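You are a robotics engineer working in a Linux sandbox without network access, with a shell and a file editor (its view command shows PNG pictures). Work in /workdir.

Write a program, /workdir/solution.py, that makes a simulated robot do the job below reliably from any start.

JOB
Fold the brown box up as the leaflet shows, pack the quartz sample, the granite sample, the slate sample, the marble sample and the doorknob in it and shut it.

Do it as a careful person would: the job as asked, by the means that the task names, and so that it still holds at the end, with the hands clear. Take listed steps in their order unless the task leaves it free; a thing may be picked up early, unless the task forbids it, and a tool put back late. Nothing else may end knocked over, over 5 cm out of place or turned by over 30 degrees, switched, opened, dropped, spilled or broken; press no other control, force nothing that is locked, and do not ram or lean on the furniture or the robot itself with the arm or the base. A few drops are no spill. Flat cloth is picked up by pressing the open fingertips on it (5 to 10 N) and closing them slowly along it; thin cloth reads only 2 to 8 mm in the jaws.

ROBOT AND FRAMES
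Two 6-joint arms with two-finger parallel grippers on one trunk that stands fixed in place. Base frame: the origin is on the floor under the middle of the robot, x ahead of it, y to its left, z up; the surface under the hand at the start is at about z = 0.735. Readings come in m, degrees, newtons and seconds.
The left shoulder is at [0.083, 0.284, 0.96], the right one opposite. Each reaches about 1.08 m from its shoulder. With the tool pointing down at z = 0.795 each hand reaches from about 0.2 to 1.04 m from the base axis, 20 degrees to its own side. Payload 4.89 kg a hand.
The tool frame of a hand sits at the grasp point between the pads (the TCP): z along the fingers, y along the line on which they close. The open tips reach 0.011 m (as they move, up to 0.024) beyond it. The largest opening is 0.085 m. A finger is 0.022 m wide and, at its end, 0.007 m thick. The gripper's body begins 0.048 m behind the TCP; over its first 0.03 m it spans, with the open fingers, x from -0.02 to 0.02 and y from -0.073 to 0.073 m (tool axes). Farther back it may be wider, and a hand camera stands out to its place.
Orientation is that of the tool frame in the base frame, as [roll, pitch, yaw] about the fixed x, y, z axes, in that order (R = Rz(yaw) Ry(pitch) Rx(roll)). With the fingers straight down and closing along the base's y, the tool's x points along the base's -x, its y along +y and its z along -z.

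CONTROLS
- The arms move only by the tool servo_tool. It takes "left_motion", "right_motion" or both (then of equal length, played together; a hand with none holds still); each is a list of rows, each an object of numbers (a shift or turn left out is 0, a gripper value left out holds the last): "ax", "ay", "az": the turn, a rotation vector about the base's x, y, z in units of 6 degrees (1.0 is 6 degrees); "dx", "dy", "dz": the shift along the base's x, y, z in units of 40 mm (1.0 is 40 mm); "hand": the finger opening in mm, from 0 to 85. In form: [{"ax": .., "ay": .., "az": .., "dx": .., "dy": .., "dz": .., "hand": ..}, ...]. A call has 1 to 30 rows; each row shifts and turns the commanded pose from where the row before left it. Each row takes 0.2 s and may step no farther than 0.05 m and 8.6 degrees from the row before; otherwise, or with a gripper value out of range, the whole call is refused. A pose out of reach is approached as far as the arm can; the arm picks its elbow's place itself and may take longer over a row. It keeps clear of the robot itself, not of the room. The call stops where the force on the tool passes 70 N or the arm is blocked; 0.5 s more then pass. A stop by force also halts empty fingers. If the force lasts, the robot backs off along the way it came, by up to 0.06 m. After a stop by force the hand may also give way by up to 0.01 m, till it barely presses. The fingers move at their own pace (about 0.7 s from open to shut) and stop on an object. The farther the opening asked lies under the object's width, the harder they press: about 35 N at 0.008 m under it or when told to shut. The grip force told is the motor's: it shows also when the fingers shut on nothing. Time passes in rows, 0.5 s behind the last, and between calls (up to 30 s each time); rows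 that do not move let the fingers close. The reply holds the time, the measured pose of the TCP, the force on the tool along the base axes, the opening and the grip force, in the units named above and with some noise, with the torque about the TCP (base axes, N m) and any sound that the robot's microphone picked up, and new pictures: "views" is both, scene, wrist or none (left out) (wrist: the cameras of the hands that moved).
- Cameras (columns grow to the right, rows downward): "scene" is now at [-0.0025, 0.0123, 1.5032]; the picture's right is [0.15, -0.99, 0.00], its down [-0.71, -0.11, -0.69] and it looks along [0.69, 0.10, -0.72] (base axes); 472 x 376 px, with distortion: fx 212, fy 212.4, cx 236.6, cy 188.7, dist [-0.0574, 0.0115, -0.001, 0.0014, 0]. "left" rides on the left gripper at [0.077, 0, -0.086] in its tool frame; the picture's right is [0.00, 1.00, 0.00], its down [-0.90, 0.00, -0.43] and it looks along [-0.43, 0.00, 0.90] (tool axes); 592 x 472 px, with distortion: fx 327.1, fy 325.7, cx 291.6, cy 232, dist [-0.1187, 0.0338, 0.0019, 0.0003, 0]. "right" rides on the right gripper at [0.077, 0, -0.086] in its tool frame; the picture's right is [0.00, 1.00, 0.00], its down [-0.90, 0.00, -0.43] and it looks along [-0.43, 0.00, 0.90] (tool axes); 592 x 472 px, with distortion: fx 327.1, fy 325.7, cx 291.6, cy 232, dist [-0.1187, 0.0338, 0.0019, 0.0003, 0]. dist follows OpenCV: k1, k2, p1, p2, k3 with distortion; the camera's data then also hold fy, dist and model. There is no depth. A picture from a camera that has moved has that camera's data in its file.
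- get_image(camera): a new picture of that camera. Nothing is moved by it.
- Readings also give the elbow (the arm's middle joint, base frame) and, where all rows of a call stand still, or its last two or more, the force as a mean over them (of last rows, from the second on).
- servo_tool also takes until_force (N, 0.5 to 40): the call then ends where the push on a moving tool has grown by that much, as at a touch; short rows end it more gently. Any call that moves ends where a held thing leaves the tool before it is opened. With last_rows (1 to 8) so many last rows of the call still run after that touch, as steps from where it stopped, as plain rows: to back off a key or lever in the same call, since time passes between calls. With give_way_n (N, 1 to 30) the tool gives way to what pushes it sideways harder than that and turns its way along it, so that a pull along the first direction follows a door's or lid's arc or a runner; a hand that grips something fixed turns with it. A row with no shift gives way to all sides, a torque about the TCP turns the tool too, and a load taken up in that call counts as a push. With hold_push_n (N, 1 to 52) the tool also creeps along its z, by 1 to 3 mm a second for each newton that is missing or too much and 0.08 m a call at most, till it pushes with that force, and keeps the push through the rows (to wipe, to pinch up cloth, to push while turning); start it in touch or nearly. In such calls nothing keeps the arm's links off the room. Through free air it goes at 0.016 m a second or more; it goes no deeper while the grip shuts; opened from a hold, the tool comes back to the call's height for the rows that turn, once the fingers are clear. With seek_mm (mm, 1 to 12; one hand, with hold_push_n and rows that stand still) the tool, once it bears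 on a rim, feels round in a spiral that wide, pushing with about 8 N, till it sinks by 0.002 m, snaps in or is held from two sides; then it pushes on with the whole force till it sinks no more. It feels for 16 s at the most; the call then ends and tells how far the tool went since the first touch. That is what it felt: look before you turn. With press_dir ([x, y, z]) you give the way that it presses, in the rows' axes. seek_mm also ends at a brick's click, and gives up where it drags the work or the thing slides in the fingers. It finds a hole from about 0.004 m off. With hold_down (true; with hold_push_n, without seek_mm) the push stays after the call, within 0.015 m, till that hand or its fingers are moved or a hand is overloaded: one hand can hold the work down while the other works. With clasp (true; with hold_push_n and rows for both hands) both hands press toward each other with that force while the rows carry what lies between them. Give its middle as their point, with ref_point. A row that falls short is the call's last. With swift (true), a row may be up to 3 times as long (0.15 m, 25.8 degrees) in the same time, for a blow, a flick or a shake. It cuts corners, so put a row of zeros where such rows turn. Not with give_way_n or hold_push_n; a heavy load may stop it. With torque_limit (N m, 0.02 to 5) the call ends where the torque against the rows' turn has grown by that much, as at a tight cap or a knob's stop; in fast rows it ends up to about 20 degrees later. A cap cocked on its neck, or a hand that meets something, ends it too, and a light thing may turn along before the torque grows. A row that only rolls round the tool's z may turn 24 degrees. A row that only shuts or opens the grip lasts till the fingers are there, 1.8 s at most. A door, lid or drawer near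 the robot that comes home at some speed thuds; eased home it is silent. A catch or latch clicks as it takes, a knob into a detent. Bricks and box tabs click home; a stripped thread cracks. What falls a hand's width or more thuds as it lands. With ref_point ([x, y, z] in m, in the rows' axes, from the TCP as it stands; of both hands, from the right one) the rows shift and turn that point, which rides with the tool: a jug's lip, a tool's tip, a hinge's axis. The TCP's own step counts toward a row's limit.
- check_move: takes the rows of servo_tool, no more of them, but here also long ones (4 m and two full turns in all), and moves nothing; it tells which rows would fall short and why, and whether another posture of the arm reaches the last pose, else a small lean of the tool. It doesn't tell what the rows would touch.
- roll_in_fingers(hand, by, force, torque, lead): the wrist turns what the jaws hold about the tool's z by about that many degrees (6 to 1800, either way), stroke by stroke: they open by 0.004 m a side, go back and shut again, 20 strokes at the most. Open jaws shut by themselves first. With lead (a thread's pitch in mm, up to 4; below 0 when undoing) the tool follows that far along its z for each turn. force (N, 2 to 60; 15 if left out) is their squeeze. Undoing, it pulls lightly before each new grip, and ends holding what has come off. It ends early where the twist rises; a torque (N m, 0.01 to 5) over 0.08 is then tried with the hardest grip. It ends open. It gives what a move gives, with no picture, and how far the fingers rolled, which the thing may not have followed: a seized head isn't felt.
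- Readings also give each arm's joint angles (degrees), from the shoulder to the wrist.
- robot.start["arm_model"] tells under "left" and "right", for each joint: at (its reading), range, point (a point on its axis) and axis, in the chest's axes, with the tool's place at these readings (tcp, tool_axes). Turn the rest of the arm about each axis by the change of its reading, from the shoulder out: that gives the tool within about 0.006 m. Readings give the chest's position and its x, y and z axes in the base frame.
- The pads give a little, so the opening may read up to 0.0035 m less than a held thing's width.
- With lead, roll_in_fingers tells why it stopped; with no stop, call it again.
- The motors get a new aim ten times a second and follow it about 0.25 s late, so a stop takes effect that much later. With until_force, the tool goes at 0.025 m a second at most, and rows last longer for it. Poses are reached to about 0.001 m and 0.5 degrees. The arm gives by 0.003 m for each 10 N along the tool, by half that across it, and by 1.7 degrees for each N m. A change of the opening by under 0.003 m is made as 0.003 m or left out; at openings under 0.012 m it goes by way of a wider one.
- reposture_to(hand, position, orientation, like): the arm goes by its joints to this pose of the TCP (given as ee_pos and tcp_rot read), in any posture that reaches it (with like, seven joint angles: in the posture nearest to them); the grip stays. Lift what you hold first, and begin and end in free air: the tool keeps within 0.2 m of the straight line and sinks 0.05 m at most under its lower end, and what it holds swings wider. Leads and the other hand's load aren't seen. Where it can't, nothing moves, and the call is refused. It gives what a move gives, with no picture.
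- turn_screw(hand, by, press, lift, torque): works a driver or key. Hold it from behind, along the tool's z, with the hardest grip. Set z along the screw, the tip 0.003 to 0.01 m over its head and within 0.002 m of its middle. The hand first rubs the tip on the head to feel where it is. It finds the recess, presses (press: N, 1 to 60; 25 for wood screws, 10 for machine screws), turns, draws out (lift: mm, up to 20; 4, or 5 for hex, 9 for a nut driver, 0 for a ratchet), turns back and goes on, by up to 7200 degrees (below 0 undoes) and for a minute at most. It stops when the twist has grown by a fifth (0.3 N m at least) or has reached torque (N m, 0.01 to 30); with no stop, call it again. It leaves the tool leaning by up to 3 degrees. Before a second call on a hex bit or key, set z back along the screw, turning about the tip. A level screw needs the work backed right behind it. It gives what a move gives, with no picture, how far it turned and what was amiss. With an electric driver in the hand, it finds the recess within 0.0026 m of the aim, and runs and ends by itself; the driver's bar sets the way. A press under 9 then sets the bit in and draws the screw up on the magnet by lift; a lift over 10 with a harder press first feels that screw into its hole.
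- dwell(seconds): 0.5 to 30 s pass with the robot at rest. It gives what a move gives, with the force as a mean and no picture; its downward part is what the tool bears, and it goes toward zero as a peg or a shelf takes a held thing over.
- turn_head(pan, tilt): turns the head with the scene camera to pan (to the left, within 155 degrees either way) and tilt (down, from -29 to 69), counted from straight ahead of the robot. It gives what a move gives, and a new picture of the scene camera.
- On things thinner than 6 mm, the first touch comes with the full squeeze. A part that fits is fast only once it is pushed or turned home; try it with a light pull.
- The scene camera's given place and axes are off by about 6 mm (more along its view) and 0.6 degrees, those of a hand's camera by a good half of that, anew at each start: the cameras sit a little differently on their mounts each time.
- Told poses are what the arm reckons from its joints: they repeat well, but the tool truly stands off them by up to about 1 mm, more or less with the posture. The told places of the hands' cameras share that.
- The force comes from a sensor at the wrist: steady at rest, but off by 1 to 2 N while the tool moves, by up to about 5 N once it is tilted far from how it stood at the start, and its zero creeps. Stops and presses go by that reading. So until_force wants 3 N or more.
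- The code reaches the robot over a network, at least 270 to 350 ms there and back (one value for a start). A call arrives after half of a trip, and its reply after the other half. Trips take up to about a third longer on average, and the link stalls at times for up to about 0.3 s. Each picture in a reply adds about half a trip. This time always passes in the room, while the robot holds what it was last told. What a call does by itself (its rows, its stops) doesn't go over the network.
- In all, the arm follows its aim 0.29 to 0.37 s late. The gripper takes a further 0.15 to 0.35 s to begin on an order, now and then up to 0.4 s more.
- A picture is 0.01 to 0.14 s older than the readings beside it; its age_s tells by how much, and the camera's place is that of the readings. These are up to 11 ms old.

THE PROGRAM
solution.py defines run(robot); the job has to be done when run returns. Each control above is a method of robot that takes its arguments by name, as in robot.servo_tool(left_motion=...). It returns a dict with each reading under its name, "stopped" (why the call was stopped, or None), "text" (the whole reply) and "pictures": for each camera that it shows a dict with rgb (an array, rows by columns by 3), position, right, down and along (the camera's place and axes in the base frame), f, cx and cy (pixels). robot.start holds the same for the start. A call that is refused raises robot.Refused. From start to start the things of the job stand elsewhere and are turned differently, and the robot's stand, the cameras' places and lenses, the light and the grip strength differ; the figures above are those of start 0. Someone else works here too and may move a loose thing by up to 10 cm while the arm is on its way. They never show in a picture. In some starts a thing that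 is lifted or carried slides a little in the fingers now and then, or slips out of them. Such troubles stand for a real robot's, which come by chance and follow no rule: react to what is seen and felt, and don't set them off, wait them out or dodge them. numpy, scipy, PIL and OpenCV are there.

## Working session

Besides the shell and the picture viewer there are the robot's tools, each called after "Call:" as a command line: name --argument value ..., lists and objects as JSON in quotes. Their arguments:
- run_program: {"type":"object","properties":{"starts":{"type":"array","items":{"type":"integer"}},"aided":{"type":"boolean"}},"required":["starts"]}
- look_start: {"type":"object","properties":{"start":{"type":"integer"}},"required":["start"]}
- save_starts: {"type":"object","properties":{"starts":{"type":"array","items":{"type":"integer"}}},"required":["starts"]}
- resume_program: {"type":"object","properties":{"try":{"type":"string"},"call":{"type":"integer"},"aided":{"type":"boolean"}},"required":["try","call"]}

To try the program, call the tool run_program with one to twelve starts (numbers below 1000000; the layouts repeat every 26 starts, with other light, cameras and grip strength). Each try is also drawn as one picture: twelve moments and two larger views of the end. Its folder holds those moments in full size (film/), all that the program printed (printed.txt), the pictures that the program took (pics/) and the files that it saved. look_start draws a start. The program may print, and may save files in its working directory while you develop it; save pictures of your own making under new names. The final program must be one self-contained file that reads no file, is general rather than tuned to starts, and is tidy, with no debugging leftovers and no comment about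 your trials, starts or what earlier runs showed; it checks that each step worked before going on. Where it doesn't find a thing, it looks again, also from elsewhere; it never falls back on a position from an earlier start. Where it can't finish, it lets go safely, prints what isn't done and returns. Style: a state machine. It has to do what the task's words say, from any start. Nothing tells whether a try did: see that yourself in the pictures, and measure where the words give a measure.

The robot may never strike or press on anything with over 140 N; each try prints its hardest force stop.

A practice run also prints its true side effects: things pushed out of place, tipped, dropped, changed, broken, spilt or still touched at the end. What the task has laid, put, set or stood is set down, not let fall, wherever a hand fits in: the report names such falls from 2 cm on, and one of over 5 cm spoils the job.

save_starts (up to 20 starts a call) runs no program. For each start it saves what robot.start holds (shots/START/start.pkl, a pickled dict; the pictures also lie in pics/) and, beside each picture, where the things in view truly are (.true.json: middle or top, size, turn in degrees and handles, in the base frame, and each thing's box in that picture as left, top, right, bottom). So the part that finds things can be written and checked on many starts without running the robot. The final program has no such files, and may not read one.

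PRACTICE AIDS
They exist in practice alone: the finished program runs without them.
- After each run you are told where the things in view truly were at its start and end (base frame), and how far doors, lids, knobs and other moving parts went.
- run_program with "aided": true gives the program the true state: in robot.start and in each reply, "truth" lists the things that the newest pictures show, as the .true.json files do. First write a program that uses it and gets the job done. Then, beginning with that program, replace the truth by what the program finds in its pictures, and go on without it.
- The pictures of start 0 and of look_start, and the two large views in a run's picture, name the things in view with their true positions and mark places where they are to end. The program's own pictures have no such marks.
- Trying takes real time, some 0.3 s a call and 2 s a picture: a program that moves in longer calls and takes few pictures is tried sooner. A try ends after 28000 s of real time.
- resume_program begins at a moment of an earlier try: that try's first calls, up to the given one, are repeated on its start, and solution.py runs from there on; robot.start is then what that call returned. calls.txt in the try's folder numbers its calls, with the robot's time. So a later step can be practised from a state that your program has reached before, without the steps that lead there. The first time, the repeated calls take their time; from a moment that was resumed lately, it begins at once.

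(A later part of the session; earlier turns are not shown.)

```bash
cd /workdir && cat dev/src/e_job.py
```

```text
# ------------------------------------------------------------------ the job

SIDES = ('near side', 'far side')
FRONT_EARS = ('near front ear', 'far front ear')
BACK_EARS = ('near back ear', 'far back ear')
WINGS = ('near wing', 'far wing')
LID = ('lid', 'flap') + WINGS
SET_SHARE = 0.55            # the share of a bend that the card keeps
EAR_BENT_BACK = -28         # bending a side over bends its ears back against the end walls
OVERHANG_X = 46.0           # the base's middle lies this far from the table's edge while the box is folded
PLACES = dict(zip(THINGS, ((-33, -37), (33, -37), (-33, 15), (33, 15), (0, 55))))
LOWEST_V = -19              # with a full grip the hand gets no nearer to the front wall

FRONT_LOCKED = {'front wall': 90, 'wall top': 81, 'inner wall': 98, **dict.fromkeys(SIDES + FRONT_EARS, 90)}
FRONT_SPRUNG = [{'front wall': 52, 'wall top': top, 'inner wall': inner, **dict.fromkeys(SIDES + FRONT_EARS, 87)}
                for top, inner in ((45, 55), (45, 20), (15, 5))]
LID_SHUT = {'back wall': 88, 'lid': 92, 'flap': 87}
LID_SPRUNG = {'back wall': 53, 'lid': 45, 'flap': 66}

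OVER_BLANK = Pose(vec(18, 60, 250), leaning(back=1))
OVER_FRONT = Pose(vec(15, -100, 185), leaning(12))
OVER_BACK = Pose(vec(15, 125, 185), leaning(-12))
OVER_LID = Pose(vec(10, 285, 185), leaning(-15))
OVER_TRAY = Pose(vec(15, -30, 185), leaning(8))
LEFT_ASIDE = Pose(vec(0, 370, 150), DOWN)


class Job:
    """The state machine. A state attempts one step, looks at what came of it and returns the next state's name."""

    STEPS = {
        'survey': 'find the box and the things to pack',
        'free_blank': 'stroke the cloth off the flat box',
        'place_blank': 'slide the flat box to the edge of the table',
        'calibrate': 'measure the flat box closely',
        'fold_far_side': 'fold the far side up',
        'fold_near_side': 'fold the near side up',
        'fold_front_ears': 'fold the front ears in',
        'square_sides': 'square the sides',
        'raise_front': 'raise the front wall',
        'roll_front': 'roll the inner wall in',
        'lock_front': 'lock the inner wall',
        'shift_box': 'slide the box over to the things',
        'fold_back_ears': 'fold the back ears in',
        'raise_back': 'raise the back wall',
        'hold_lid': 'lay the lid back',
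        'fold_wings': 'fold the wings in',
        'fold_flap': 'fold the flap in',
        'free_lid': 'let go of the lid',
        'pack': 'pack the samples and the doorknob',
        'swing_lid': 'swing the lid over',
        'shut_lid': 'shut the lid',
        'slide_back': 'slide the box back from the edge',
    }
    MOST_VISITS = {'place_blank': 10, 'fold_front_ears': 7, 'fold_back_ears': 7, 'fold_wings': 7, 'pack': 18}

    def __init__(self, robot):
        self.hands, self.eyes = Hands(robot), Eyes()
        self.angles = self.eyes.angles
        self.troubles = (Setback, robot.Refused)
        self.state, self.visits = 'survey', Counter()
        self.holder = self.cloth = self.goal_y = None
        self.things, self.bent_to = {}, {}

    def run(self):
        try:
            while self.state != 'done':
                self.visits[self.state] += 1
                if self.visits[self.state] > self.MOST_VISITS.get(self.state, 5):
                    raise Setback('it does not come right')
                self.state = getattr(self, self.state)()
            print('The box is folded, packed and shut.')
        except self.troubles as trouble:
            self.give_up(trouble)

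    @contextmanager
    def attempt(self):
        """Moves that may go wrong: the hands then back off, and the state goes on to look."""
        try:
            yield
        except self.troubles as trouble:
            print(f'Trouble while trying to {self.STEPS[self.state]}: {trouble}')
            self.back_off()

    def back_off(self):
        """Lifts each hand that is not holding the work down clear of it."""
        for hand in HANDS:
            if hand != self.holder:
                try:
                    if self.hands.grips(hand):
                        self.release(hand)
                    self.hands.rise(hand, 110)
                except self.troubles as trouble:
                    print(f'Could not lift the {hand} hand: {trouble}')

    def release(self, hand):
        """Sets down what the hand grips, right where it is, and opens."""
        self.hands.go(hand, at_height(self.hands.pose(hand), 3), step=3, touch=4)
        self.hands.grip(hand, min(85, round(self.hands.opening(hand)) + 10))

    def give_up(self, trouble):
        self.holder = None
        self.back_off()
        steps = list(self.STEPS)
        print(f'Could not {self.STEPS[self.state]}: {trouble}.')
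        print('Not done: ' + '; '.join(self.STEPS[step] for step in steps[steps.index(self.state):]) + '.')

    # ---- looking, holding and sliding

    def view(self, hand, pose=None):
        if pose:
            with self.attempt():
                self.hands.settle(hand, pose)
        return View(hand, self.hands.picture(hand), self.hands.opening(hand), self.eyes.mounts[hand])

    def over_table(self, x, y, height, lean):
        """The open hand over a spot that is given in the base frame."""
        frame = self.hands.frame
        return Pose(frame.from_base(vec(x, y, TABLE_Z + height)), frame.axes.T @ leaning(back=lean), 85)

    def look(self, hand, pose, *names, panels=PANELS, cases=({},)):
        """Measures the box's place and the named panels' angles, from elsewhere if need be."""
        aside = 50 if hand == 'left' else -50
        for shift, least_fit in (((0, 0, 0), 0.15), ((0, 0, 70), 0.13), ((-30, aside, 40), 0.11), ((0, 0, 20), 0.08)):
            view = self.view(hand, shifted(pose, *shift))
            if self.eyes.track(view, names, panels, cases, least_fit):
                self.hands.frame = self.eyes.frame
                return view
        raise Setback('the box is not to be seen')

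    def bears(self, hand):
        return self.holder == hand and self.hands.force(hand)[2] > 15

    def hold(self, hand, pose, height=95):
        if not self.bears(hand):
            self.let_go()
            self.hands.go(hand, at_height(pose, height), pose)
            self.hands.hold_down(hand)
            self.holder = hand

    def hold_base(self):
        self.hold('left', Pose(vec(10, 40, 8), leaning(-35)))

    def let_go(self, height=75):
        if self.holder:
            hand, self.holder = self.holder, None
            self.hands.rise(hand, height)

    @property
    def goal(self):
        return Frame(self.eyes.edge + OVERHANG_X, self.goal_y, 0)

    def is_placed(self, slack=1.0):
        """Whether the box lies square to the table's edge and overhangs it by as much as it should."""
        return np.all(np.abs(np.subtract(self.eyes.frame, self.goal)) < slack * vec(7, 15, 2.5))

    def drag_box(self, right_v, goal):
        """Both hands press on the box and slide it to the goal; the fingertips lag, so they go a little past."""
        hands = self.hands
        left, right = Pose(vec(10, 205, 7), leaning(-8, 8)), Pose(vec(10, right_v, 7), leaning(20, 18))
        self.let_go(90)
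        hands.move(left=[at_height(left, 90), left], right=[at_height(right, 90), right])
        hands.drag(Frame(*(goal + np.subtract(goal, hands.frame) * (0.1, 0.1, 0))), left=left, right=right)
        self.eyes.frame = hands.frame = goal
        hands.rise('left', 75)
        hands.rise('right', 75)

    def next_bend(self, name, first, wanted, most):
        """How far to bend a panel: as far as first, and on later tries by what it has fallen short."""
        if name in self.bent_to and self.angles[name] > 0.7 * wanted:
            first = self.bent_to[name] + max(0, wanted - self.angles[name]) / SET_SHARE
        self.bent_to[name] = min(first, most)
        return self.bent_to[name]

    def fold_off_table(self, name, crease, top, seconds, lean, bite):
        """Bends a panel over with the left hand, peeling it off the table first if it still lies there."""
        length, rest = reach_of(name), self.angles[name]
        if rest < 15 and not any(peel(self.hands, crease, length, push=push) for push in (15, 19)):
            raise Setback(f'the {name} slips off the fingertip')
        start = max(np.degrees(np.arcsin((bite + 4) / length)), min(rest - 15, 60))
        bend_over(self.hands, crease, length, start, top, seconds, lean, bite)
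        self.angles[name] = SET_SHARE * top

    # ---- getting ready

    def survey(self):
        """Finds the flat box, the table's edge and the things."""
        for spot in (None, (700, 220), (620, 120), (800, 300)):
            view = self.view('left', spot and self.over_table(*spot, 330, lean=3))
            if self.eyes.find_blank(view) and self.eyes.find_edge(view):
                break
        else:
            raise Setback('no flat box is to be seen on a table')
        self.hands.frame = self.eyes.frame
        self.find_things(list(THINGS), self.eyes.frame.y - 290)
        self.goal_y = max(thing.frame.y for thing in self.things.values()) + 250
        return 'place_blank'

    def find_things(self, names, y):
        """Looks over the table about this y, from one place after another, until the named things are sure."""
        found = []
        for dx, dy, height, lean in ((0, 0, 250, 8), (-20, 60, 210, 4), (60, -40, 200, 14), (0, 110, 250, 8),
                                     (0, -110, 250, 8), (-70, 0, 250, 0)):
            view = self.view('right', self.over_table(self.eyes.edge + 130 + dx, y + dy, height, lean))
            found = distinct(found + self.eyes.things(view))
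            self.things = named(found, names)
            if sum(thing.fit > SURE_FIT for thing in self.things.values()) == len(names):
                return
        if not self.things:
            raise Setback('nothing is to be seen of the ' + ', the '.join(names))

    def place_blank(self):
        """Drags the flat box square to the table's edge, so that its near panels can be reached from below."""
        hands, eyes = self.hands, self.eyes
        hands.go('right', self.over_table(eyes.edge + 60, self.goal_y - 330, 200, lean=8))
        view = self.view('left', OVER_BLANK)
        if not eyes.find_blank(view):
            return 'survey'
        eyes.find_edge(view)
        hands.frame, self.cloth = eyes.frame, eyes.cloth_on_blank(view)
        if self.cloth is not None:
            return 'free_blank'
        if self.is_placed():
            return 'calibrate'
        with self.attempt():
            self.drag_box(-105, self.goal)
        return 'place_blank'

    def free_blank(self):
        """The right hand holds the flat box while the left one strokes the cloth off it; then the box backs off."""
        hands = self.hands
        stroke = Pose(vec(*self.cloth, 90), leaning(back=28, yaw=-15))
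        with self.attempt():
            hands.go('left', stroke)
            self.hold('right', Pose(vec(-20, -15, 9), leaning(back=35, yaw=45), 80))
            hands.go('left', at_height(stroke, 5), touch=4)
            hands.drag(Frame(*hands.frame.to_base(45 * X)[:2], hands.frame.yaw), 18, left=hands.pose('left'))
            hands.rise('left', 110)
            hands.frame = self.eyes.frame
            self.drag_box(-105, Frame(*hands.frame.to_base(-35 * X)[:2], hands.frame.yaw))
        return 'place_blank'

    def calibrate(self):
        """Views of the flat box with each hand turned two ways tell how the cameras sit and where the box is."""
        views = [self.view('left', OVER_BLANK), self.view('left', Pose(vec(0, 70, 220), leaning(yaw=-90)))]
        self.hands.go('left', Pose(vec(90, 200, 170), leaning(yaw=-90), 40))
        views += [self.view('right', Pose(vec(0, -70, 220), leaning(back=5, yaw=90))),
                  self.view('right', Pose(vec(5, -60, 205), leaning(14, 6)))]
        if not self.eyes.calibrate(views, self.eyes.frame):
            return 'place_blank'
        self.eyes.find_edge(views[0])
        self.hands.frame = self.eyes.frame
        return 'fold_far_side'

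    # ---- folding, in the leaflet's order

    def fold_far_side(self):
        with self.attempt():
            self.hold('right', Pose(vec(-18, -30, 8), leaning(40)))
            top = self.next_bend('far side', 165, 88, 174)
            self.fold_off_table('far side', crease_of('far side').moved(30 * Y), top, 8, lean=10, bite=12)
            self.angles.update({'far front ear': EAR_BENT_BACK, 'far back ear': EAR_BENT_BACK})
        self.look('left', Pose(vec(30, 90, 185), leaning(yaw=-90), 24), 'far side')
        return 'fold_near_side' if self.angles['far side'] > 83 else 'fold_far_side'

    def fold_near_side(self):
        with self.attempt():
            if not self.is_placed(4):
                self.drag_box(0, self.goal)
            else:
                if self.holder == 'right':
                    self.let_go()
                self.hands.go('right', Pose(vec(-130, -90, 110), leaning(back=40, yaw=20)))
                self.hold_base()
                top = self.next_bend('near side', 164, 88, 174)
                bend_near_side(self.hands, min(self.angles['near side'] - 22, 60), top, 8)
                self.angles.update({'near side': 89, 'near front ear': EAR_BENT_BACK, 'near back ear': EAR_BENT_BACK})
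        self.look('right', OVER_FRONT, *SIDES, *FRONT_EARS)
        return 'fold_front_ears' if self.angles['near side'] > 83 else 'fold_near_side'

    def fold_ear(self, name, first, wanted):
        start = min(self.angles[name] - 17, 55 if self.angles[name] > 50 else EAR_BENT_BACK - 17)
        top = self.next_bend(name, first, wanted, 175)
        bend_ear(self.hands, name, start, top, 3 * (top == 175))
        self.angles[name] = wanted

    def fold_front_ears(self):
        """Folds one ear for each visit. A side that leans inward would drive its ear into the base."""
        with self.attempt():
            self.hold_base()
            ear = next(name for name in FRONT_EARS if self.angles[name] < 74)
            if self.angles[PANELS[ear].parent] > 91.5:
                nudge_side(self.hands, PANELS[ear].parent, 72)
            self.fold_ear(ear, 160, 83)
        self.look('right', OVER_FRONT, *SIDES, *FRONT_EARS)
        return 'square_sides' if min(self.angles[name] for name in FRONT_EARS) >= 74 else 'fold_front_ears'

    def square_sides(self):
        """Folding the ears pulls the sides outward, and then the ears stand too high for the wall top."""
        tries = self.visits['square_sides']
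        with self.attempt():
            self.hold_base()
            for name in reversed(SIDES):
                if self.angles[name] < 88:
                    nudge_side(self.hands, name, 90 + 7 * tries)
        self.look('right', OVER_FRONT, *SIDES, *FRONT_EARS)
        return 'raise_front' if min(self.angles[name] for name in SIDES) > 87.5 - 1.5 * tries else 'square_sides'

    def raise_front(self):
        with self.attempt():
            if not self.is_placed(3) or self.hands.frame.to_base(LIFT_SPOT)[0] > self.eyes.edge - 5:
                self.drag_box(0, self.goal)
            else:
                self.hold_base()
                raise_front_wall(self.hands, 85)
                self.angles.update({'front wall': 41, 'wall top': 3, 'inner wall': 1})
        self.look('right', OVER_FRONT, *SIDES, *FRONT_EARS, 'front wall')
        return 'roll_front' if self.angles['front wall'] > 34 else 'raise_front'

    def roll_front(self):
        self.hands.clicks = 0
        with self.attempt():
            self.hold_base()
            roll_front_wall(self.hands)
            pinch_front_wall(self.hands)
            self.let_go()
            press_tabs_home(self.hands)
        return self.check_front()

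    def lock_front(self):
        """Presses along the top of a wall that stands, but whose tabs have not both been heard to go home."""
        with self.attempt():
            self.hold_base()
            for u in (ROLL_U, 40, -40):
                if self.hands.clicks < TABS:
                    press_front_wall(self.hands, u, 1 + 3 * self.visits['lock_front'])
        return self.check_front()

    def check_front(self):
        self.look('right', OVER_FRONT, cases=[FRONT_LOCKED] + FRONT_SPRUNG)
        if self.angles['front wall'] < 90:
            return 'roll_front'
        return 'shift_box' if self.hands.clicks >= TABS or self.visits['lock_front'] > 1 else 'lock_front'

    def shift_box(self):
        """Draws the box toward the things by its front wall, so that the right hand can reach the lid."""
        hands = self.hands
        if self.visits['shift_box'] == 1:
            self.find_things(list(THINGS), self.goal_y - 284)
            self.goal_y = min(self.goal_y, max(thing.frame.y for thing in self.things.values()) + 155)
        pinch = Pose(vec(ROLL_U, WALL_V, 15), DOWN, 30)
        with self.attempt():
            self.let_go(100)
            hands.go('right', at_height(pinch, 80), at_height(pinch, 60))
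            if not hands.go('right', pinch, touch=8):
                raise Setback('the fingers came down on something')
            hands.go('right', pinch._replace(opening=0), rest=6)
            hands.frame = self.eyes.frame = self.goal
            hands.go('right', pinch._replace(opening=0), step=12, rest=2)
            hands.go('right', pinch, rest=5)
            hands.rise('right', 90)
        self.look('left', OVER_BACK, *BACK_EARS)
        return 'fold_back_ears' if self.is_placed(1.5) else 'shift_box'

    def hold_tray(self):
        self.hold('right', Pose(vec(0, 5, 8), leaning(22)))

    def fold_back_ears(self):
        """Folds one ear for each visit."""
        with self.attempt():
            for ear in [name for name in BACK_EARS if self.angles[name] < 84][:1]:
                self.hold_tray()
                self.fold_ear(ear, 174, 92)
        self.look('left', OVER_BACK, *BACK_EARS)
        if not self.is_placed(3):
            return 'shift_box'
        return 'raise_back' if min(self.angles[name] for name in BACK_EARS) >= 84 else 'fold_back_ears'

    def raise_back(self):
        with self.attempt():
            self.hold_tray()
            raise_back_wall(self.hands, 97)
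            self.hands.rise('left', 150)
            self.angles['back wall'] = 34
        self.look('left', shifted(OVER_LID, v=30, z=50), 'back wall')
        return 'hold_lid' if self.angles['back wall'] > 22 else 'raise_back'

    def hold_lid(self):
        """The right hand presses the lid down on the table; the light tray rocks up behind it."""
        hands, axes = self.hands, leaning(35, 10)
        with self.attempt():
            self.let_go(110)
            hands.move(left=[LEFT_ASIDE], right=[Pose(vec(0, 120, 190), axes)])
            hands.go('right', Pose(vec(0, 175, 140), axes))
            hands.go('right', Pose(vec(0, 190, 60), axes), Pose(vec(0, 190, 10), axes), step=15)
            hands.hold_down('right')
            self.holder = 'right'
        if not self.bears('right'):
            self.look('right', OVER_TRAY, 'back wall')
            return 'hold_lid'
        self.angles['back wall'] = 0
        return self.check_lid()

    def check_lid(self, *names):
        """Looks at the lid that the right hand holds down and tells what it still needs."""
        if not self.bears('right'):
            self.holder = None
            self.back_off()
            self.look('right', OVER_TRAY, 'back wall')
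            return 'hold_lid'
        self.hands.rise('left', 110)
        self.look('left', OVER_LID, *names, panels=LID)
        if min(self.angles[name] for name in WINGS) < 88:
            return 'fold_wings'
        return 'fold_flap' if self.angles['flap'] < 56 else 'free_lid'

    def fold_wings(self):
        """Folds one wing for each visit."""
        hands = self.hands
        name = next(name for name in WINGS if self.angles[name] < 88)
        crease, seconds = crease_of(name), 5 if name in self.bent_to else 2
        with self.attempt():
            hands.go('left', Pose(vec(0, 260, 110) + 110 * crease.out, leaning(yaw=-90), 40))
            if name == 'near wing':
                start = np.clip(self.angles[name] - 15, 0, 50)
                bend_over(hands, crease, reach_of(name), start, 178, seconds, lean=22, opening=40, pinch=4)
            else:
                self.fold_off_table(name, crease, 178, seconds, lean=12, bite=10)
            self.angles[name], self.bent_to[name] = 98, 178
        return self.check_lid(name)

    def fold_flap(self):
        """The flap is left short of square: pressing on the inner wall, it is what keeps the lid shut."""
        with self.attempt():
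            self.fold_off_table('flap', crease_of('flap'), self.next_bend('flap', 130, 66, 150), 0, lean=12, bite=10)
        return self.check_lid('flap')

    def free_lid(self):
        hands, pose = self.hands, self.hands.pose('right')
        with self.attempt():
            hands.go('left', LEFT_ASIDE)
            self.holder = None
            hands.settle('right', shifted(pose, v=-10, z=50), shifted(pose, v=-60, z=130), step=20)
        self.angles['back wall'] = 30
        return 'pack'

    # ---- packing

    def pack(self):
        """Looks into the box and fills the first place that is still free."""
        inside = self.eyes.contents(self.look('right', OVER_TRAY, 'back wall'))
        if len(inside) == len(THINGS):
            return 'swing_lid'
        left_out = [name for name in THINGS if not any(self.lies_at(thing, name) for thing in inside)]
        solid = THINGS[left_out[0]][0]
        alike = [name for name in left_out if THINGS[name][0] is solid]
        strays = [thing for thing in inside
                  if thing.solid is solid and not any(self.lies_at(thing, name) for name in THINGS)]
        if not strays and alike[0] not in self.things:
            self.find_things(alike, self.eyes.frame.y - 190)
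        thing = strays[0] if strays else self.things.pop(next(name for name in alike if name in self.things))
        with self.attempt():
            self.pick(thing)
            self.put(solid, *PLACES[alike[0]])
        return 'pack'

    def lies_at(self, thing, name):
        u, v, _ = self.eyes.frame.from_base(vec(thing.frame.x, thing.frame.y, 0))
        square = thing.solid is KNOB or abs(wrapped(thing.frame.yaw - self.eyes.frame.yaw, 180)) < 15
        return thing.solid is THINGS[name][0] and square and np.abs(vec(u, v) - PLACES[name]).max() < 9

    @staticmethod
    def grip_pose(solid, u, v, floor, yaw, opening):
        axes = leaning(back=18 if solid is KNOB else 10, yaw=yaw)
        return Pose(vec(u, v, floor + 6) + 7 * axes[:, 2] * (1, 1, 0), axes, opening)

    def pick(self, thing):
        hands, solid = self.hands, thing.solid

        def grip():
            u, v, _ = hands.frame.from_base(vec(thing.frame.x, thing.frame.y, 0))
            yaw = 0 if solid is KNOB else wrapped(thing.frame.yaw - hands.frame.yaw, 180)
            return self.grip_pose(solid, u, v, thing.floor, yaw, solid.width + 18)

        above = grip()._replace(tip=grip().tip - 105 * grip().axes[:, 2])
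        thing = self.eyes.closer(self.view('right', above), thing)
        if thing is None:
            raise Setback('the thing is no longer where it was')
        hands.go('right', shifted(grip(), z=28))
        if not hands.go('right', grip(), touch=6) and hands.pose('right').tip[2] > thing.floor + 11:
            raise Setback('the fingers came down on something')
        if abs(hands.grip('right', solid.width - 10) - solid.width) > 4:
            hands.grip('right', solid.width + 18)
            raise Setback('the thing is not in the grip')

    def set_down(self, pose, lowest):
        """Lowers the held thing until it touches; returns where the hand then is."""
        self.hands.go('right', at_height(pose, lowest), step=3, touch=4)
        return self.hands.pose('right')

    def put(self, solid, u, v):
        hands, width = self.hands, solid.width
        start = hands.pose('right')
        goal = self.grip_pose(solid, u, max(v, LOWEST_V), CARD, 90 if solid is KNOB else 0, start.opening)
        path = [at_height(start, 66)]
        if start.tip[1] < -135:
            path = [at_height(start, 42), goal._replace(tip=vec((start.tip[0] + u) / 2, -135, 66))]
        hands.go('right', *path, at_height(goal, 66), shifted(goal, z=13), step=20, carrying=True)
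        if hands.opening('right') < width - 5:
            hands.grip('right', width + 8)
            raise Setback('the thing slipped out of the fingers')
        hands.go('right', self.set_down(goal, 3)._replace(opening=width + 8), rest=4)
        if v < LOWEST_V:
            hands.go('right', at_height(hands.pose('right'), 17), rest=1)
            hands.grip('right', width - 10)
            lifted = shifted(hands.pose('right'), z=3)
            moved = shifted(lifted, v=v - LOWEST_V)
            hands.go('right', lifted, moved, step=6)
            hands.go('right', self.set_down(moved, 12)._replace(opening=width + 6), rest=4)
        hands.go('right', at_height(hands.pose('right'), 85), step=20)

    # ---- shutting

    def swing_lid(self):
        aside = Pose(vec(15, -170, 200), leaning(25))
        with self.attempt():
            self.hands.go('right', aside)
            swing_lid_over(self.hands, self.angles['back wall'])
            self.angles.update({'back wall': 51, 'lid': 34})
        self.look('right', aside, 'back wall', 'lid')
        return 'shut_lid' if self.angles['back wall'] + self.angles['lid'] > 65 else 'swing_lid'

    def lid_is_shut(self):
        self.look('right', OVER_TRAY, 'lid', cases=(LID_SHUT, LID_SPRUNG))
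        return self.angles['back wall'] + self.angles['lid'] > 175

    def shut_lid(self):
        with self.attempt():
            tuck_lid(self.hands, self.angles['lid'])
            press_lid(self.hands)
        self.hands.go('left', Pose(vec(0, 260, 170), leaning(-15), 70))
        return 'slide_back' if self.lid_is_shut() else 'shut_lid'

    def slide_back(self):
        """Pushes the shut box by its near side until it stands wholly on the table."""
        hands = self.hands
        push = Pose(vec(-78 - FINGER_HALF_WIDTH, 0, 16), leaning(back=15), 85)
        travel = self.eyes.edge + 90 - hands.frame.x
        with self.attempt():
            hands.go('right', shifted(push, u=-20, z=70), shifted(push, u=-20))
            hands.go('right', shifted(push, u=travel), step=8)
            hands.go('right', shifted(push, u=travel - 20), shifted(push, u=travel - 20, z=70))
            hands.frame = self.eyes.frame = hands.frame._replace(x=hands.frame.x + travel)
        if not self.lid_is_shut():
            return 'shut_lid'
        return 'done' if hands.frame.x > self.eyes.edge + 77 else 'slide_back'


def run(robot):
    Job(robot).run()
```

```bash
cd /workdir && cat dev/shim.py dev/build.py dev/tr.sh dev/sum.sh dev/logs.py dev/x1.py dev/x2.py dev/pics.py; ls runs | tail -20
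```

```text
# ================= DEV SHIM (never in the final program) =================
import pickle, io, copy, time
from PIL import Image
TRUE_NAME = {'near side': 'left side', 'far side': 'right side', 'near front ear': 'left front ear', 'far front ear': 'right front ear',
             'near back ear': 'left back ear', 'far back ear': 'right back ear', 'near wing': 'left lid wing', 'far wing': 'right lid wing',
             'flap': 'lid flap', **{k: k for k in ('front wall', 'wall top', 'inner wall', 'back wall', 'lid')}}
SHORT = dict(zip(TRUE_NAME, 'ns fs nfe ffe nbe fbe nw fw fl F T I B lid'.split()))
PIVOT = {'back wall': (0, 81.6), 'front wall': (0, -81.6), 'near side': (-76.5, 0), 'far side': (76.5, 0), 'lid': (0, 129.7), 'flap': (0, 282.8),
         'near wing': (-72, 206.4), 'far wing': (72, 206.4)}
class D: truth = {}; new = {}; ang = {}; state = ''; n = 0; job = None; trace = None; log = None; last = None
def note(reply):
    if 'truth' in reply:
        D.new = {t['name']: t for t in reply['truth']}; D.truth.update(D.new)
        for k, v in TRUE_NAME.items():
            if 'brown box ' + v in D.new: D.ang[k] = D.new['brown box ' + v]['now']
def true_frame(lid_only=False):
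    A, B = [], []
    for k, p in PIVOT.items():
        t = D.new.get('brown box ' + TRUE_NAME[k])
        on_lid = k in ('lid', 'flap', 'near wing', 'far wing')
        if t is None or (lid_only and not on_lid and k != 'back wall'): continue
        if not lid_only and on_lid and (abs(D.ang.get('back wall', 0)) > 2 or abs(D.ang.get('lid', 0)) > 2): continue
        A.append(p); B.append(np.array(t['pivot'][:2]) * 1000)
    if not lid_only and 'brown box' in D.new: A.append((0, 0)); B.append(np.array(D.new['brown box']['centre'][:2]) * 1000)
    if len(A) < 2: return None
    A, B = np.array(A, float), np.array(B); a, b = A - A.mean(0), B - B.mean(0)
    yaw = np.degrees(np.arctan2((a[:, 0] * b[:, 1] - a[:, 1] * b[:, 0]).sum(), (a * b).sum()))
    c = B.mean(0) - turned(Z, yaw)[:2, :2] @ A.mean(0)
    return Frame(c[0], c[1], yaw)
def angs(names=None): return ' '.join(f"{SHORT[k]}={D.new['brown box ' + v]['now']:.0f}" for k, v in TRUE_NAME.items() if 'brown box ' + v in D.new and (k in names if names else abs(D.new['brown box ' + v]['now']) > 3))
def tr(*a):
    if D.trace is None: D.trace = open('trace.txt', 'w')
    print(*a, file=D.trace, flush=True)
def rec(kind, views, **k):
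    if FAKE: return
    if D.log is None: D.log = open('log.pkl', 'wb')
    pickle.dump(dict(kind=kind, state=D.state, n=D.n, views=[v.raw for v in views], truth=D.new, all_truth=dict(D.truth), ang=dict(D.ang), **k), D.log); D.log.flush()
_call = Hands.call
def call(self, control, **a):
    r = _call(self, control, **a); D.n += 1; note(r); D.last = r
    extra = [l.replace('the held thing left the tool; the commanded pose is now the measured one','LEFT')[:200] for l in r['text'].split('\n') if l and not l.startswith(('clock', 'left_', 'right_', 'chest', 'head', 'truth', 'pictures', 'left joints', 'right joints'))]
    hs = [h for h in HANDS if h + '_motion' in a]; f = true_frame()
    with np.printoptions(suppress=True, precision=1):
        tr(f"#{D.n} t{r['clock']:.0f} {D.state} {control[:5]}", *[f"{h[0].upper()}{self.frame.from_base(self.tcp(h)[0] + finger_reach(self.opening(h)) * self.tcp(h)[1][:, 2])} f{self.force(h)} w{self.opening(h):.1f}{'g' * int(self.grips(h))}" for h in hs],
           '|', angs(), '' if f is None else f"b{self.frame.from_base(vec(f.x, f.y, TABLE_Z))[:2]} {f.yaw - self.frame.yaw:.1f}", *extra)
    return r
Hands.call = call
class Cam:
    def __init__(self, robot): self.robot = robot
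    def get_image(self, **k):
        r = self.robot.get_image(**k); D.n += 1; note(r); return r
_picture = Hands.picture
def picture(self, hand):
    robot, self.robot, n0 = self.robot, Cam(self.robot), D.n
    try: D.pic = self.robot.get_image(camera=hand)['pictures'][hand] if FAKE else _picture(self, hand)
    finally: self.robot = robot
    tr(f'#{D.n} picture x{D.n - n0} {hand} |', angs())
    return D.pic
Hands.picture = picture
_view = View.__init__
def view_init(self, hand, picture, opening, mount):
    if FAKE: return
    _view(self, hand, picture, opening, mount); r = D.job.hands.reply
    p = dict(picture); b = io.BytesIO(); Image.fromarray(np.rint(p['rgb']).astype(np.uint8)).save(b, 'PNG', compress_level=1); p['rgb'] = b.getvalue()
    self.raw = dict(hand=hand, picture=p, reply={k: v for k, v in r.items() if k not in ('pictures', 'truth', 'text', 'arm_model')}, truth=D.new)
View.__init__ = view_init
def plain(x):
    if isinstance(x, Thing): return dict(solid=x.solid.width, frame=tuple(map(float, x.frame)), floor=x.floor, fit=float(x.fit), look=list(map(float, x.look)))
    if isinstance(x, dict): return {k: plain(v) for k, v in x.items()}
    if isinstance(x, list): return [plain(v) for v in x]
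    if isinstance(x, View): return None
    return x
def show(t, name=''):
    c = [(np.hypot(*(1000 * np.array(v['centre'][:2]) - t.frame[:2])), k) for k, v in D.truth.items() if k in THINGS]
    err = f"{min(c)[1][:3]}{np.array(t.frame[:2]) - 1000 * np.array(D.truth[min(c)[1]]['centre'][:2])}" if c else ''
    return f"{name[:3]}:{np.array(t.frame)} z{t.floor:.0f} f{t.fit:.2f} {err};"
RealEyes = Eyes
def spy(kind):
    def f(self, *a):
        pre = dict(frame=self.frame and tuple(self.frame), angles=dict(self.angles), edge=self.edge, mounts=copy.deepcopy(self.mounts)); t0 = time.process_time()
        out = getattr(RealEyes, kind)(self, *a)
        if FAKE: return out
        tf = true_frame(kind == 'track' and a[2] is LID); views = a[0] if kind == 'calibrate' else [a[0]]
        rec(kind, views, pre=pre, args=[tuple(x) if isinstance(x, (dict, tuple)) and not isinstance(x, Thing) else plain(x) for x in a[1:]], frame=self.frame and tuple(self.frame), angles=dict(self.angles), true_frame=tf and tuple(tf), out=plain(out), fit=self.fit)
        with np.printoptions(suppress=True, precision=1):
            if kind == 'things': txt = ' '.join(show(t) for t in out)
            elif kind == 'contents': txt = ' '.join(f"{self.frame.from_base(vec(*t.frame[:2], 0))[:2]} {wrapped(t.frame.yaw - self.frame.yaw, 180):.0f} f{t.fit:.2f};" for t in out)
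            elif kind == 'closer': txt = out and show(out)
            elif kind == 'find_edge': txt = f'{out} {self.edge}'
            elif kind == 'cloth_on_blank': txt = f"{out} {[v['centre'] for k, v in D.truth.items() if 'shirt' in k]}"
            else:
                tru = lambda k: f"{D.new['brown box ' + TRUE_NAME[k]]['now']:.0f}" if 'brown box ' + TRUE_NAME[k] in D.new else '?'
                txt = f"{out} f{self.fit:.2f} {self.frame and np.array(self.frame)} err{tf and self.frame and np.array(self.frame) - tf} " + (' '.join(f'{SHORT[k]} {self.angles[k]:.0f}/{tru(k)}' for k in a[1]) if kind == 'track' else '')
            tr('   EYES', kind, txt, f'cpu {time.process_time() - t0:.1f}')
        return out
    return f
Eyes = type('Eyes', (RealEyes,), {k: spy(k) for k in ('find_blank', 'find_edge', 'cloth_on_blank', 'calibrate', 'track', 'things', 'contents', 'closer')})
class Stop(BaseException): pass
_print = print
def print(*a, **k):
    _print(*a, **k)
    if 'file' not in k and not FAKE: tr('PRINT', *a)
def wrap(name):
    f = getattr(Job, name)
    def g(self):
        D.state = name
        if name == STOP_AT: raise Stop
        if not FAKE:
            e = self.eyes
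            tr(f'== {name} n={D.n} SNAP', repr(dict(state=name, holder=self.holder, edge=e.edge and float(e.edge), goal_y=self.goal_y and float(self.goal_y), cloth=None if self.cloth is None else list(map(float, self.cloth)), frame=tuple(map(float, self.hands.frame)),
               angles={k: round(float(v), 1) for k, v in e.angles.items()}, things=plain(self.things), bent_to={k: float(v) for k, v in self.bent_to.items()}, visits=dict(self.visits), clicks=self.hands.clicks,
               told={k: float(v) for k, v in self.hands.told_opening.items()}, mounts={k: list(map(float, v)) for k, v in e.mounts.items()})))
        nxt = f(self)
        if VERBOSE: print(f"#{D.n} {name}->{nxt} t{self.hands.reply['clock']:.0f}", angs())
        return nxt
    setattr(Job, name, g)
for _n in Job.STEPS: wrap(_n)
USUAL = dict(pack=6, place_blank=2, fold_front_ears=2, fold_back_ears=2, fold_wings=2)
def run(robot):
    note(robot.start)
    job = D.job = Job(robot)
    if SNAP:
        job.state = SNAP['state']; D.n = SNAP.get('n', 0); job.holder = SNAP['holder']; job.eyes.edge = SNAP['edge']; job.goal_y = SNAP['goal_y']; job.cloth = SNAP['cloth']; job.hands.frame = job.eyes.frame = Frame(*SNAP['frame']); job.eyes.angles.update(SNAP['angles'])
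        job.things = {k: Thing(THINGS[k][0], Frame(*v['frame']), v['floor'], v['fit'], np.array(v['look'])) for k, v in SNAP['things'].items()}; job.bent_to = SNAP['bent_to']; job.visits.update(SNAP['visits']); job.visits[job.state] -= 1
        job.hands.told_opening.update(SNAP['told']); job.hands.clicks = SNAP.get('clicks', 0); job.eyes.mounts = {k: np.array(v) for k, v in SNAP['mounts'].items()}
    job.STEPS = {k: k for k in Job.STEPS}
    try: job.run()
    except Stop: pass
    print('END', f"t{job.hands.reply['clock']:.0f}", f'n{D.n}', angs(), {k: v for k, v in job.visits.items() if v > USUAL.get(k, 1)})
"""build.py [final] [truth=0/1] [stop=state] [verbose=1] [snap=RUN:n] [out=path]"""
import sys,glob,json,re,ast
o=dict(a.split('=',1) if '=' in a else (a,'1') for a in sys.argv[1:])
src=''.join(open(f).read() for f in sorted(glob.glob('/workdir/dev/src/*.py')))
if 'final' not in o:
    snap=None
    if 'snap' in o:
        r,n=o['snap'].split(':')
        for l in open(glob.glob(f'/workdir/runs/{r}*/trace.txt')[0]):
            if l.startswith('==') and f' n={n} ' in l: snap=eval(l.split('SNAP',1)[1]); snap['n']=int(n)
        assert snap
    src+=f"\n\nFAKE={int(o.get('fake',0))}; STOP_AT={o.get('stop')!r}; VERBOSE={int(o.get('verbose',0))}; SNAP={snap!r}\n"+open('/workdir/dev/shim.py').read()
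    if 'extra' in o: src+='\n'+open(o['extra']).read()
open(o.get('out','/workdir/solution.py'),'w').write(src)
#!/bin/bash
# tr.sh RUN from to  : trace lines of calls from..to
grep -v "SNAP" /workdir/runs/$1*/trace.txt | awk -v a=$2 -v b=$3 '/^#/{n=substr($1,2)+0} n>=a&&n<=b' | sed 's/ servo / /; s/array//g; s/  */ /g; s/\[ /[/g' | cut -c1-${4:-170}
#!/bin/bash
# sum.sh RUN : troubles and the worst tracking errors of each start
for d in /workdir/runs/$1_*; do echo "== $(basename $d)"; grep -v SNAP $d/trace.txt | grep -E "PRINT|False" | cut -c1-170
python3 - $d <<'P'
import re,sys,numpy as np
E=[];F=[];mx=(0,'')
for l in open(sys.argv[1]+'/trace.txt'):
    m=re.search(r'track True f([\d.]+) .*err\[([^\]]*)\]',l)
    if m: E.append(list(map(float,m.group(2).split()))); F.append(float(m.group(1)))
    if l.startswith('#'):
        for m in re.finditer(r' f\[([^\]]*)\]',l):
            f=np.linalg.norm(list(map(float,m.group(1).split())))
            if f>mx[0]: mx=(f,' '.join(l.split()[:3]))
if E: print('   err max',np.abs(E).max(0),'fit min',min(F),'force max',round(mx[0]),mx[1])
P
done
import pickle,io,glob,numpy as np,cv2
from PIL import Image
def records(run):
    f=open(glob.glob(f'/workdir/runs/{run}/log.pkl')[0],'rb'); out=[]
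    while True:
        try: r=pickle.load(f)
        except Exception: break
        for v in r['views']:
            v['picture']=dict(v['picture'],rgb=np.array(Image.open(io.BytesIO(v['picture']['rgb']))))
        r['run']=run; out.append(r)
    return out
def montage(ims,cols,path='/workdir/dev/t.png',scale=1):
    ims=[cv2.resize(i,None,fx=scale,fy=scale,interpolation=cv2.INTER_AREA if scale<1 else cv2.INTER_CUBIC) if scale!=1 else i for i in ims]
    ims+=[np.zeros_like(ims[0])]*(-len(ims)%cols)
    Image.fromarray(np.vstack([np.hstack(ims[i:i+cols]) for i in range(0,len(ims),cols)])).save(path)
def label(im,t):
    im=im.copy(); cv2.putText(im,t,(5,20),0,.6,(255,255,0),2); return im
def free_blank(self):
    D.state='free_blank'; hands=self.hands
    def snap(p=None,h='left'):
        v=self.view(h,p); rec('pic',[v])
    look=Pose(vec(120,235,45),leaning(back=8),85)
    snap(look)
    self.hold('right', Pose(vec(-30, 60, 9), leaning(back=40, yaw=50), 80))
    p=Pose(vec(84,245,70),leaning(back=20,yaw=10),50)
    hands.go('left',p)
    hands.go('left', at_height(p, 3), touch=5)
    hands.hold_down('left',8)
    hands.call('servo_tool',left_motion=[{'hand':float(w)} for w in (40,30,20,0,0,0,0)],hold_push_n=8,press_dir=[0,0,-1])
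    hands.told_opening['left']=0; hands.bear('left')
    p=shifted(hands.pose('left'),z=3)
    for k in range(1,9):
        hands.go('left',shifted(p,u=-min(5*k,12),v=10*k,z=min(k,5)),step=4,rest=3,carrying=True)
        if k in (2,4,6,8): snap()
        if np.linalg.norm(hands.force('left'))>32: break
    hands.grip('left',40)
    hands.rise('left',90)
    snap(shifted(look,v=20,z=30))
    raise Stop
Job.free_blank=free_blank
def roll_front(self):
    D.state='roll'
    self.hold_base()
    roll_front_wall(self.hands)
    pinch_front_wall(self.hands)
    self.let_go()
    press_tabs_home(self.hands)
    release_front_wall(self.hands)
    rec('pic', [self.view('right', OVER_FRONT)])
    raise Stop
Job.roll_front = roll_front
import sys; sys.path.insert(0,'/workdir/dev')
from logs import *
ims=[label((255*(r['views'][0]['picture']['rgb']/255.)**.8).astype(np.uint8),f"{run[:3]}:{r['n']}") for run in sys.argv[1:] for r in records(run) if r['kind']=='pic']
montage(ims,3,scale=1 if len(ims)<7 else .8)
035_start24
036_start24
037_start0
037_start14
037_start19
037_start21
038_start0
039_start19
040_start0
040_start1
040_start2
040_start4
040_start7
040_start8
041_start11
041_start13
041_start2
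041_start7
041_start8
041_start9
```

```bash
cd /workdir && ls runs/041_start8 runs/041_start8/film | head -40; dev/tr.sh 041_start8 186 240 230
```

```text
runs/041_start8:
calls.txt
film
film.png
log.pkl
pics
printed.txt
solution.py
trace.txt

runs/041_start8/film:
00_0s.png
01_51s.png
02_90s.png
03_148s.png
04_213s.png
05_343s.png
06_477s.png
07_700s.png
08_822s.png
09_1028s.png
10_1205s.png
11_1453s.png
#186 t457 fold_flap L[0.6 313.4 9.6] f[-0.3 1. 1.9] w24.0 | ns=90 fs=89 nbe=91 fbe=92 nw=99 fw=94 fl=12 B=28 b[0.4 5.7] 0.7
#187 t462 fold_flap L[-0.2 253.9 27.2] f[1.2 2.2 3.9] w24.3 | ns=90 fs=89 nbe=91 fbe=92 nw=99 fw=94 fl=125 B=28 b[0.4 5.7] 0.7
#188 t465 fold_flap L[-1. 309.2 67. ] f[0.6 0.5 1.1] w24.0 | ns=90 fs=89 nbe=91 fbe=92 nw=99 fw=94 fl=65 B=28 b[0.4 5.7] 0.7
#189 t466 fold_flap L[-1.9 308.9 109.2] f[0.2 0.9 1.2] w24.0 | ns=90 fs=89 nbe=91 fbe=92 nw=99 fw=94 fl=65 B=28 b[0.4 5.7] 0.7
#190 t468 fold_flap L[9.8 284.2 184.7] f[-0.1 0.7 1.1] w0.0 | ns=90 fs=89 nbe=91 fbe=92 nw=99 fw=94 fl=65 B=28 b[0.4 5.7] 0.7
#192 picture x2 left | ns=90 fs=89 nbe=91 fbe=92 nw=99 fw=94 fl=65 B=28
 EYES track True f0.24 [650.7 87.2 -1. ] err[0.1 4.9 -0.6] fl 72/65 cpu 0.7
#193 t472 free_lid L[-1. 369.8 149.8] f[-0.4 0.4 0.5] w0.0 | ns=90 fs=89 nbe=91 fbe=92 nw=99 fw=94 fl=65 B=28 b[-0.2 2.4] 0.4
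#194 t475 free_lid R[-2.1 124.6 130.1] f[-0.7 -0. -0.5] w0.0 | ns=90 fs=89 nbe=91 fbe=92 nw=99 fw=94 fl=65 B=27 b[0.1 -5.8] 0.7
#195 t477 pack R[15.2 -30. 185.4] f[-0.6 -0.4 0. ] w0.0 | ns=90 fs=89 nfe=90 ffe=90 fbe=92 fl=65 F=89 T=85 I=94 b[0.1 -5.8] 0.6
#198 picture x3 right | ns=90 fs=89 nfe=90 ffe=90 fbe=92 fl=65 F=89 T=85 I=94
 EYES track True f0.23 [651.2 80.4 -1.3] err[0.5 -1. -0.9] B 26/? cpu 1.3
 EYES contents cpu 0.0
#199 t483 pack R[57.4 -219.6 117.1] f[-1.2 -0.1 0.2] w54.1 | nfe=90 ffe=90 fw=94 fl=65 F=89 T=85 I=94 b[-0.2 0.9] 0.6
#201 picture x2 right | nfe=90 ffe=90 fw=94 fl=65 F=89 T=85 I=94
 EYES closer :[719.7 -142.4 -0.9] z8 f0.31 qua[-0.3 -1.4]; cpu 0.5
#202 t487 pack R[75.4 -221.3 42.3] f[-0.6 -1.3 0.8] w54.1 | nfe=90 ffe=90 fw=94 fl=65 F=89 T=85 I=94 b[-0.2 0.9] 0.6
#203 t489 pack R[75.1 -221.2 14.3] f[-0.4 -0.5 1.7] w54.1 | nfe=90 ffe=90 fw=94 fl=65 F=89 T=85 I=94 b[-0.2 0.9] 0.6
#204 t491 pack R[75.5 -221.1 11.5] f[-0.3 -0.3 1.1] w35.8g | nfe=90 ffe=90 fw=94 fl=65 F=89 T=85 I=94 b[-0.2 0.9] 0.6
#205 t493 pack R[17.9 -126.5 65.4] f[-0.4 -0.5 0.1] w25.9 | ns=90 fs=89 nfe=90 ffe=90 fl=65 F=89 T=85 I=94 b[-0.5 1. ] 0.9 stopped in row 9 (right hand): LEFT
#206 t495 pack R[17.5 -126.4 67.6] f[-0.7 0.1 0.7] w44.2 | ns=90 fs=89 nfe=90 ffe=90 fl=65 F=89 T=85 I=94 b[-0.5 1. ] 0.9
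PRINT Trouble while trying to pack: the thing slipped out of the fingers
#207 t497 pack L[-3.8 376.5 148. ] f[0.5 0.3 0.4] w0.0 | ns=90 fs=89 nfe=90 ffe=90 fl=65 F=89 T=85 I=94 b[-0.5 1. ] 0.9
#208 t498 pack R[17.5 -126.5 110.1] f[-1.1 -0.2 0.8] w44.2 | ns=90 fs=89 nfe=90 ffe=90 fl=65 F=89 T=85 I=94 b[-0.5 1. ] 0.9
#209 t500 pack R[14.4 -29.8 184.9] f[-1.2 -0.1 0.5] w0.0 | ns=90 fs=89 nfe=90 ffe=90 fl=65 F=89 T=85 I=94 b[-0.5 1. ] 0.9
#212 picture x3 right | ns=90 fs=89 nfe=90 ffe=90 fl=65 F=89 T=85 I=94
 EYES track True f0.24 [651.2 80.7 -1.3] err[0.5 -0.7 -0.9] B 26/? cpu 1.4
 EYES contents cpu 0.0
#213 t506 pack R[86.8 -188.4 250. ] f[-0.7 -0. 0.8] w85.1 | ffe=90 nw=99 fw=94 fl=65 F=89 T=85 I=94 b[-0.2 0.6] 0.6
#215 picture x2 right | ffe=90 nw=99 fw=94 fl=65 F=89 T=85 I=94
 EYES things :[882.7 -110.1 -3.7] z8 f0.30 doo[0.7 -3.1]; :[670.2 -75.7 1.8] z2 f0.30 qua[1.2 0.3]; :[806.9 -75.2 0.5] z8 f0.28 mar[0.9 -2.2]; :[806. -142.7 -0.6] z8 f0.25 sla[-0. -1.7]; cpu 2.7
#216 t512 pack R[65.2 -128.3 210. ] f[-0.1 -0.1 0.8] w85.1 | nfe=90 ffe=90 nw=99 fw=94 fl=65 F=89 T=85 I=94 b[-0.2 0.6] 0.6
#218 picture x2 right | nfe=90 ffe=90 nw=99 fw=94 fl=65 F=89 T=85 I=94
 EYES things :[881.2 -110.1 7.6] z8 f0.28 doo[-0.8 -3.1]; :[804.2 -142.9 -1. ] z8 f0.26 sla[-1.8 -1.9]; :[805.2 -75.5 -1.9] z8 f0.21 mar[-0.8 -2.5]; cpu 2.7
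#219 t519 pack R[147.5 -226.8 200.6] f[-1.2 -0.5 1.2] w85.1 | ffe=90 nw=99 fw=94 fl=65 F=89 T=85 b[-0.2 0.6] 0.6
#221 picture x2 right | ffe=90 nw=99 fw=94 fl=65 F=89 T=85
 EYES things :[882.9 -108.9 7.4] z8 f0.32 doo[0.9 -1.9]; :[807. -74.5 -0.8] z8 f0.31 mar[1. -1.5]; :[806.3 -142.1 -0.7] z8 f0.26 sla[0.3 -1.1]; cpu 3.8
#222 t526 pack R[84.3 -78.1 250.5] f[-0.5 -0.5 0.1] w85.1 | fs=89 ffe=90 nw=99 fw=94 fl=65 F=89 T=85 I=94 b[-0.5 0.7] 0.9
#224 picture x2 right | fs=89 ffe=90 nw=99 fw=94 fl=65 F=89 T=85 I=94
 EYES things :[880.3 -110. 7.4] z8 f0.30 doo[-1.7 -3. ]; :[804.4 -142.2 -0.8] z8 f0.26 sla[-1.6 -1.2]; :[805.5 -74.7 -0.8] z8 f0.18 mar[-0.5 -1.7]; :[669.6 -79.2 -10. ] z2 f0.14 qua[0.6 -3.2]; cpu 2.7
#225 t533 pack R[89.5 -297.6 250.1] f[-0.6 -1. 0.6] w85.1 | ffe=90 nw=99 fw=94 fl=65 F=89 T=85 B=27 b[-0.5 0.7] 0.9
#227 picture x2 right | ffe=90 nw=99 fw=94 fl=65 F=89 T=85 B=27
 EYES things :[883.6 -109.4 15. ] z8 f0.31 doo[1.6 -2.4]; :[808.1 -75.3 -0.7] z8 f0.29 mar[2.1 -2.3]; :[807.2 -142.9 -0.3] z8 f0.26 sla[1.2 -1.9]; :[672.2 -70.5 15.2] z2 f0.12 qua[3.2 5.5]; cpu 5.3
#228 t542 pack R[17.4 -189. 250.3] f[-0.9 -0.5 1.2] w85.1 | nfe=90 ffe=90 nw=99 fw=94 fl=65 F=89 T=85 I=94 b[-0.2 0.6] 0.6
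#231 picture x3 right | nfe=90 ffe=90 nw=99 fw=94 fl=65 F=89 T=85 I=94
 EYES things :[882.1 -111.3 9.3] z8 f0.28 doo[0.1 -4.3]; :[806.2 -76.3 -0.3] z8 f0.26 mar[0.2 -3.3]; :[805.2 -143.9 -1.4] z8 f0.23 sla[-0.8 -2.9]; :[668. -76.3 3.8] z2 f0.14 qua[-1. -0.3]; cpu 3.2
#232 t550 pack R[5.9 -156.6 110.8] f[-0.9 -0.7 0.3] w54.4 | ns=90 fs=89 nfe=90 ffe=90 fl=65 F=89 T=85 I=94 b[-0.5 0.7] 0.9
#234 picture x2 right | ns=90 fs=89 nfe=90 ffe=90 fl=65 F=89 T=85 I=94
 EYES closer None cpu 0.5
PRINT Trouble while trying to pack: the thing is no longer where it was
#235 t553 pack L[-3.7 376. 148.4] f[-0.4 -0.2 0. ] w0.0 | ns=90 fs=89 nfe=90 ffe=90 fl=65 F=89 T=85 I=94 b[-0.5 0.7] 0.9
#236 t555 pack R[5.9 -156.8 110.8] f[-1. -0.5 0.4] w54.4 | ns=90 fs=89 nfe=90 ffe=90 fl=65 F=89 T=85 I=94 b[-0.5 0.7] 0.9
#237 t557 pack R[14.7 -29.6 185. ] f[-0.7 -0.4 0.3] w0.0 | ns=90 fs=89 nfe=90 ffe=90 fl=65 F=89 T=85 I=94 b[-0.5 0.7] 0.9
#240 picture x3 right | ns=90 fs=89 nfe=90 ffe=90 fl=65 F=89 T=85 I=94
 EYES track True f0.24 [651.3 80.6 -1.3] err[0.7 -0.8 -0.9] B 26/? cpu 1.3
 EYES contents cpu 0.0
```

```bash
cd /workdir && grep -h "LEFT\|slipped" runs/0{32,37,40,41}_*/trace.txt | grep -v SNAP | grep "pack\|PRINT" | cut -c1-200
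```

```text
#225 t536 pack servo R[  48.9 -110.8   66.6] f[-0.6  0.4 -0.6] w26.4 | ns=89 fs=89 nfe=90 ffe=90 fl=65 F=89 T=83 I=96 b[0.9 0. ] 0.8 stopped in row 6 (right hand): LEFT
PRINT Trouble while trying to pack: the thing slipped out of the fingers
#205 t493 pack servo R[  17.9 -126.5   65.4] f[-0.4 -0.5  0.1] w25.9 | ns=90 fs=89 nfe=90 ffe=90 fl=65 F=89 T=85 I=94 b[-0.5  1. ] 0.9 stopped in row 9 (right hand): LEFT
PRINT Trouble while trying to pack: the thing slipped out of the fingers
```

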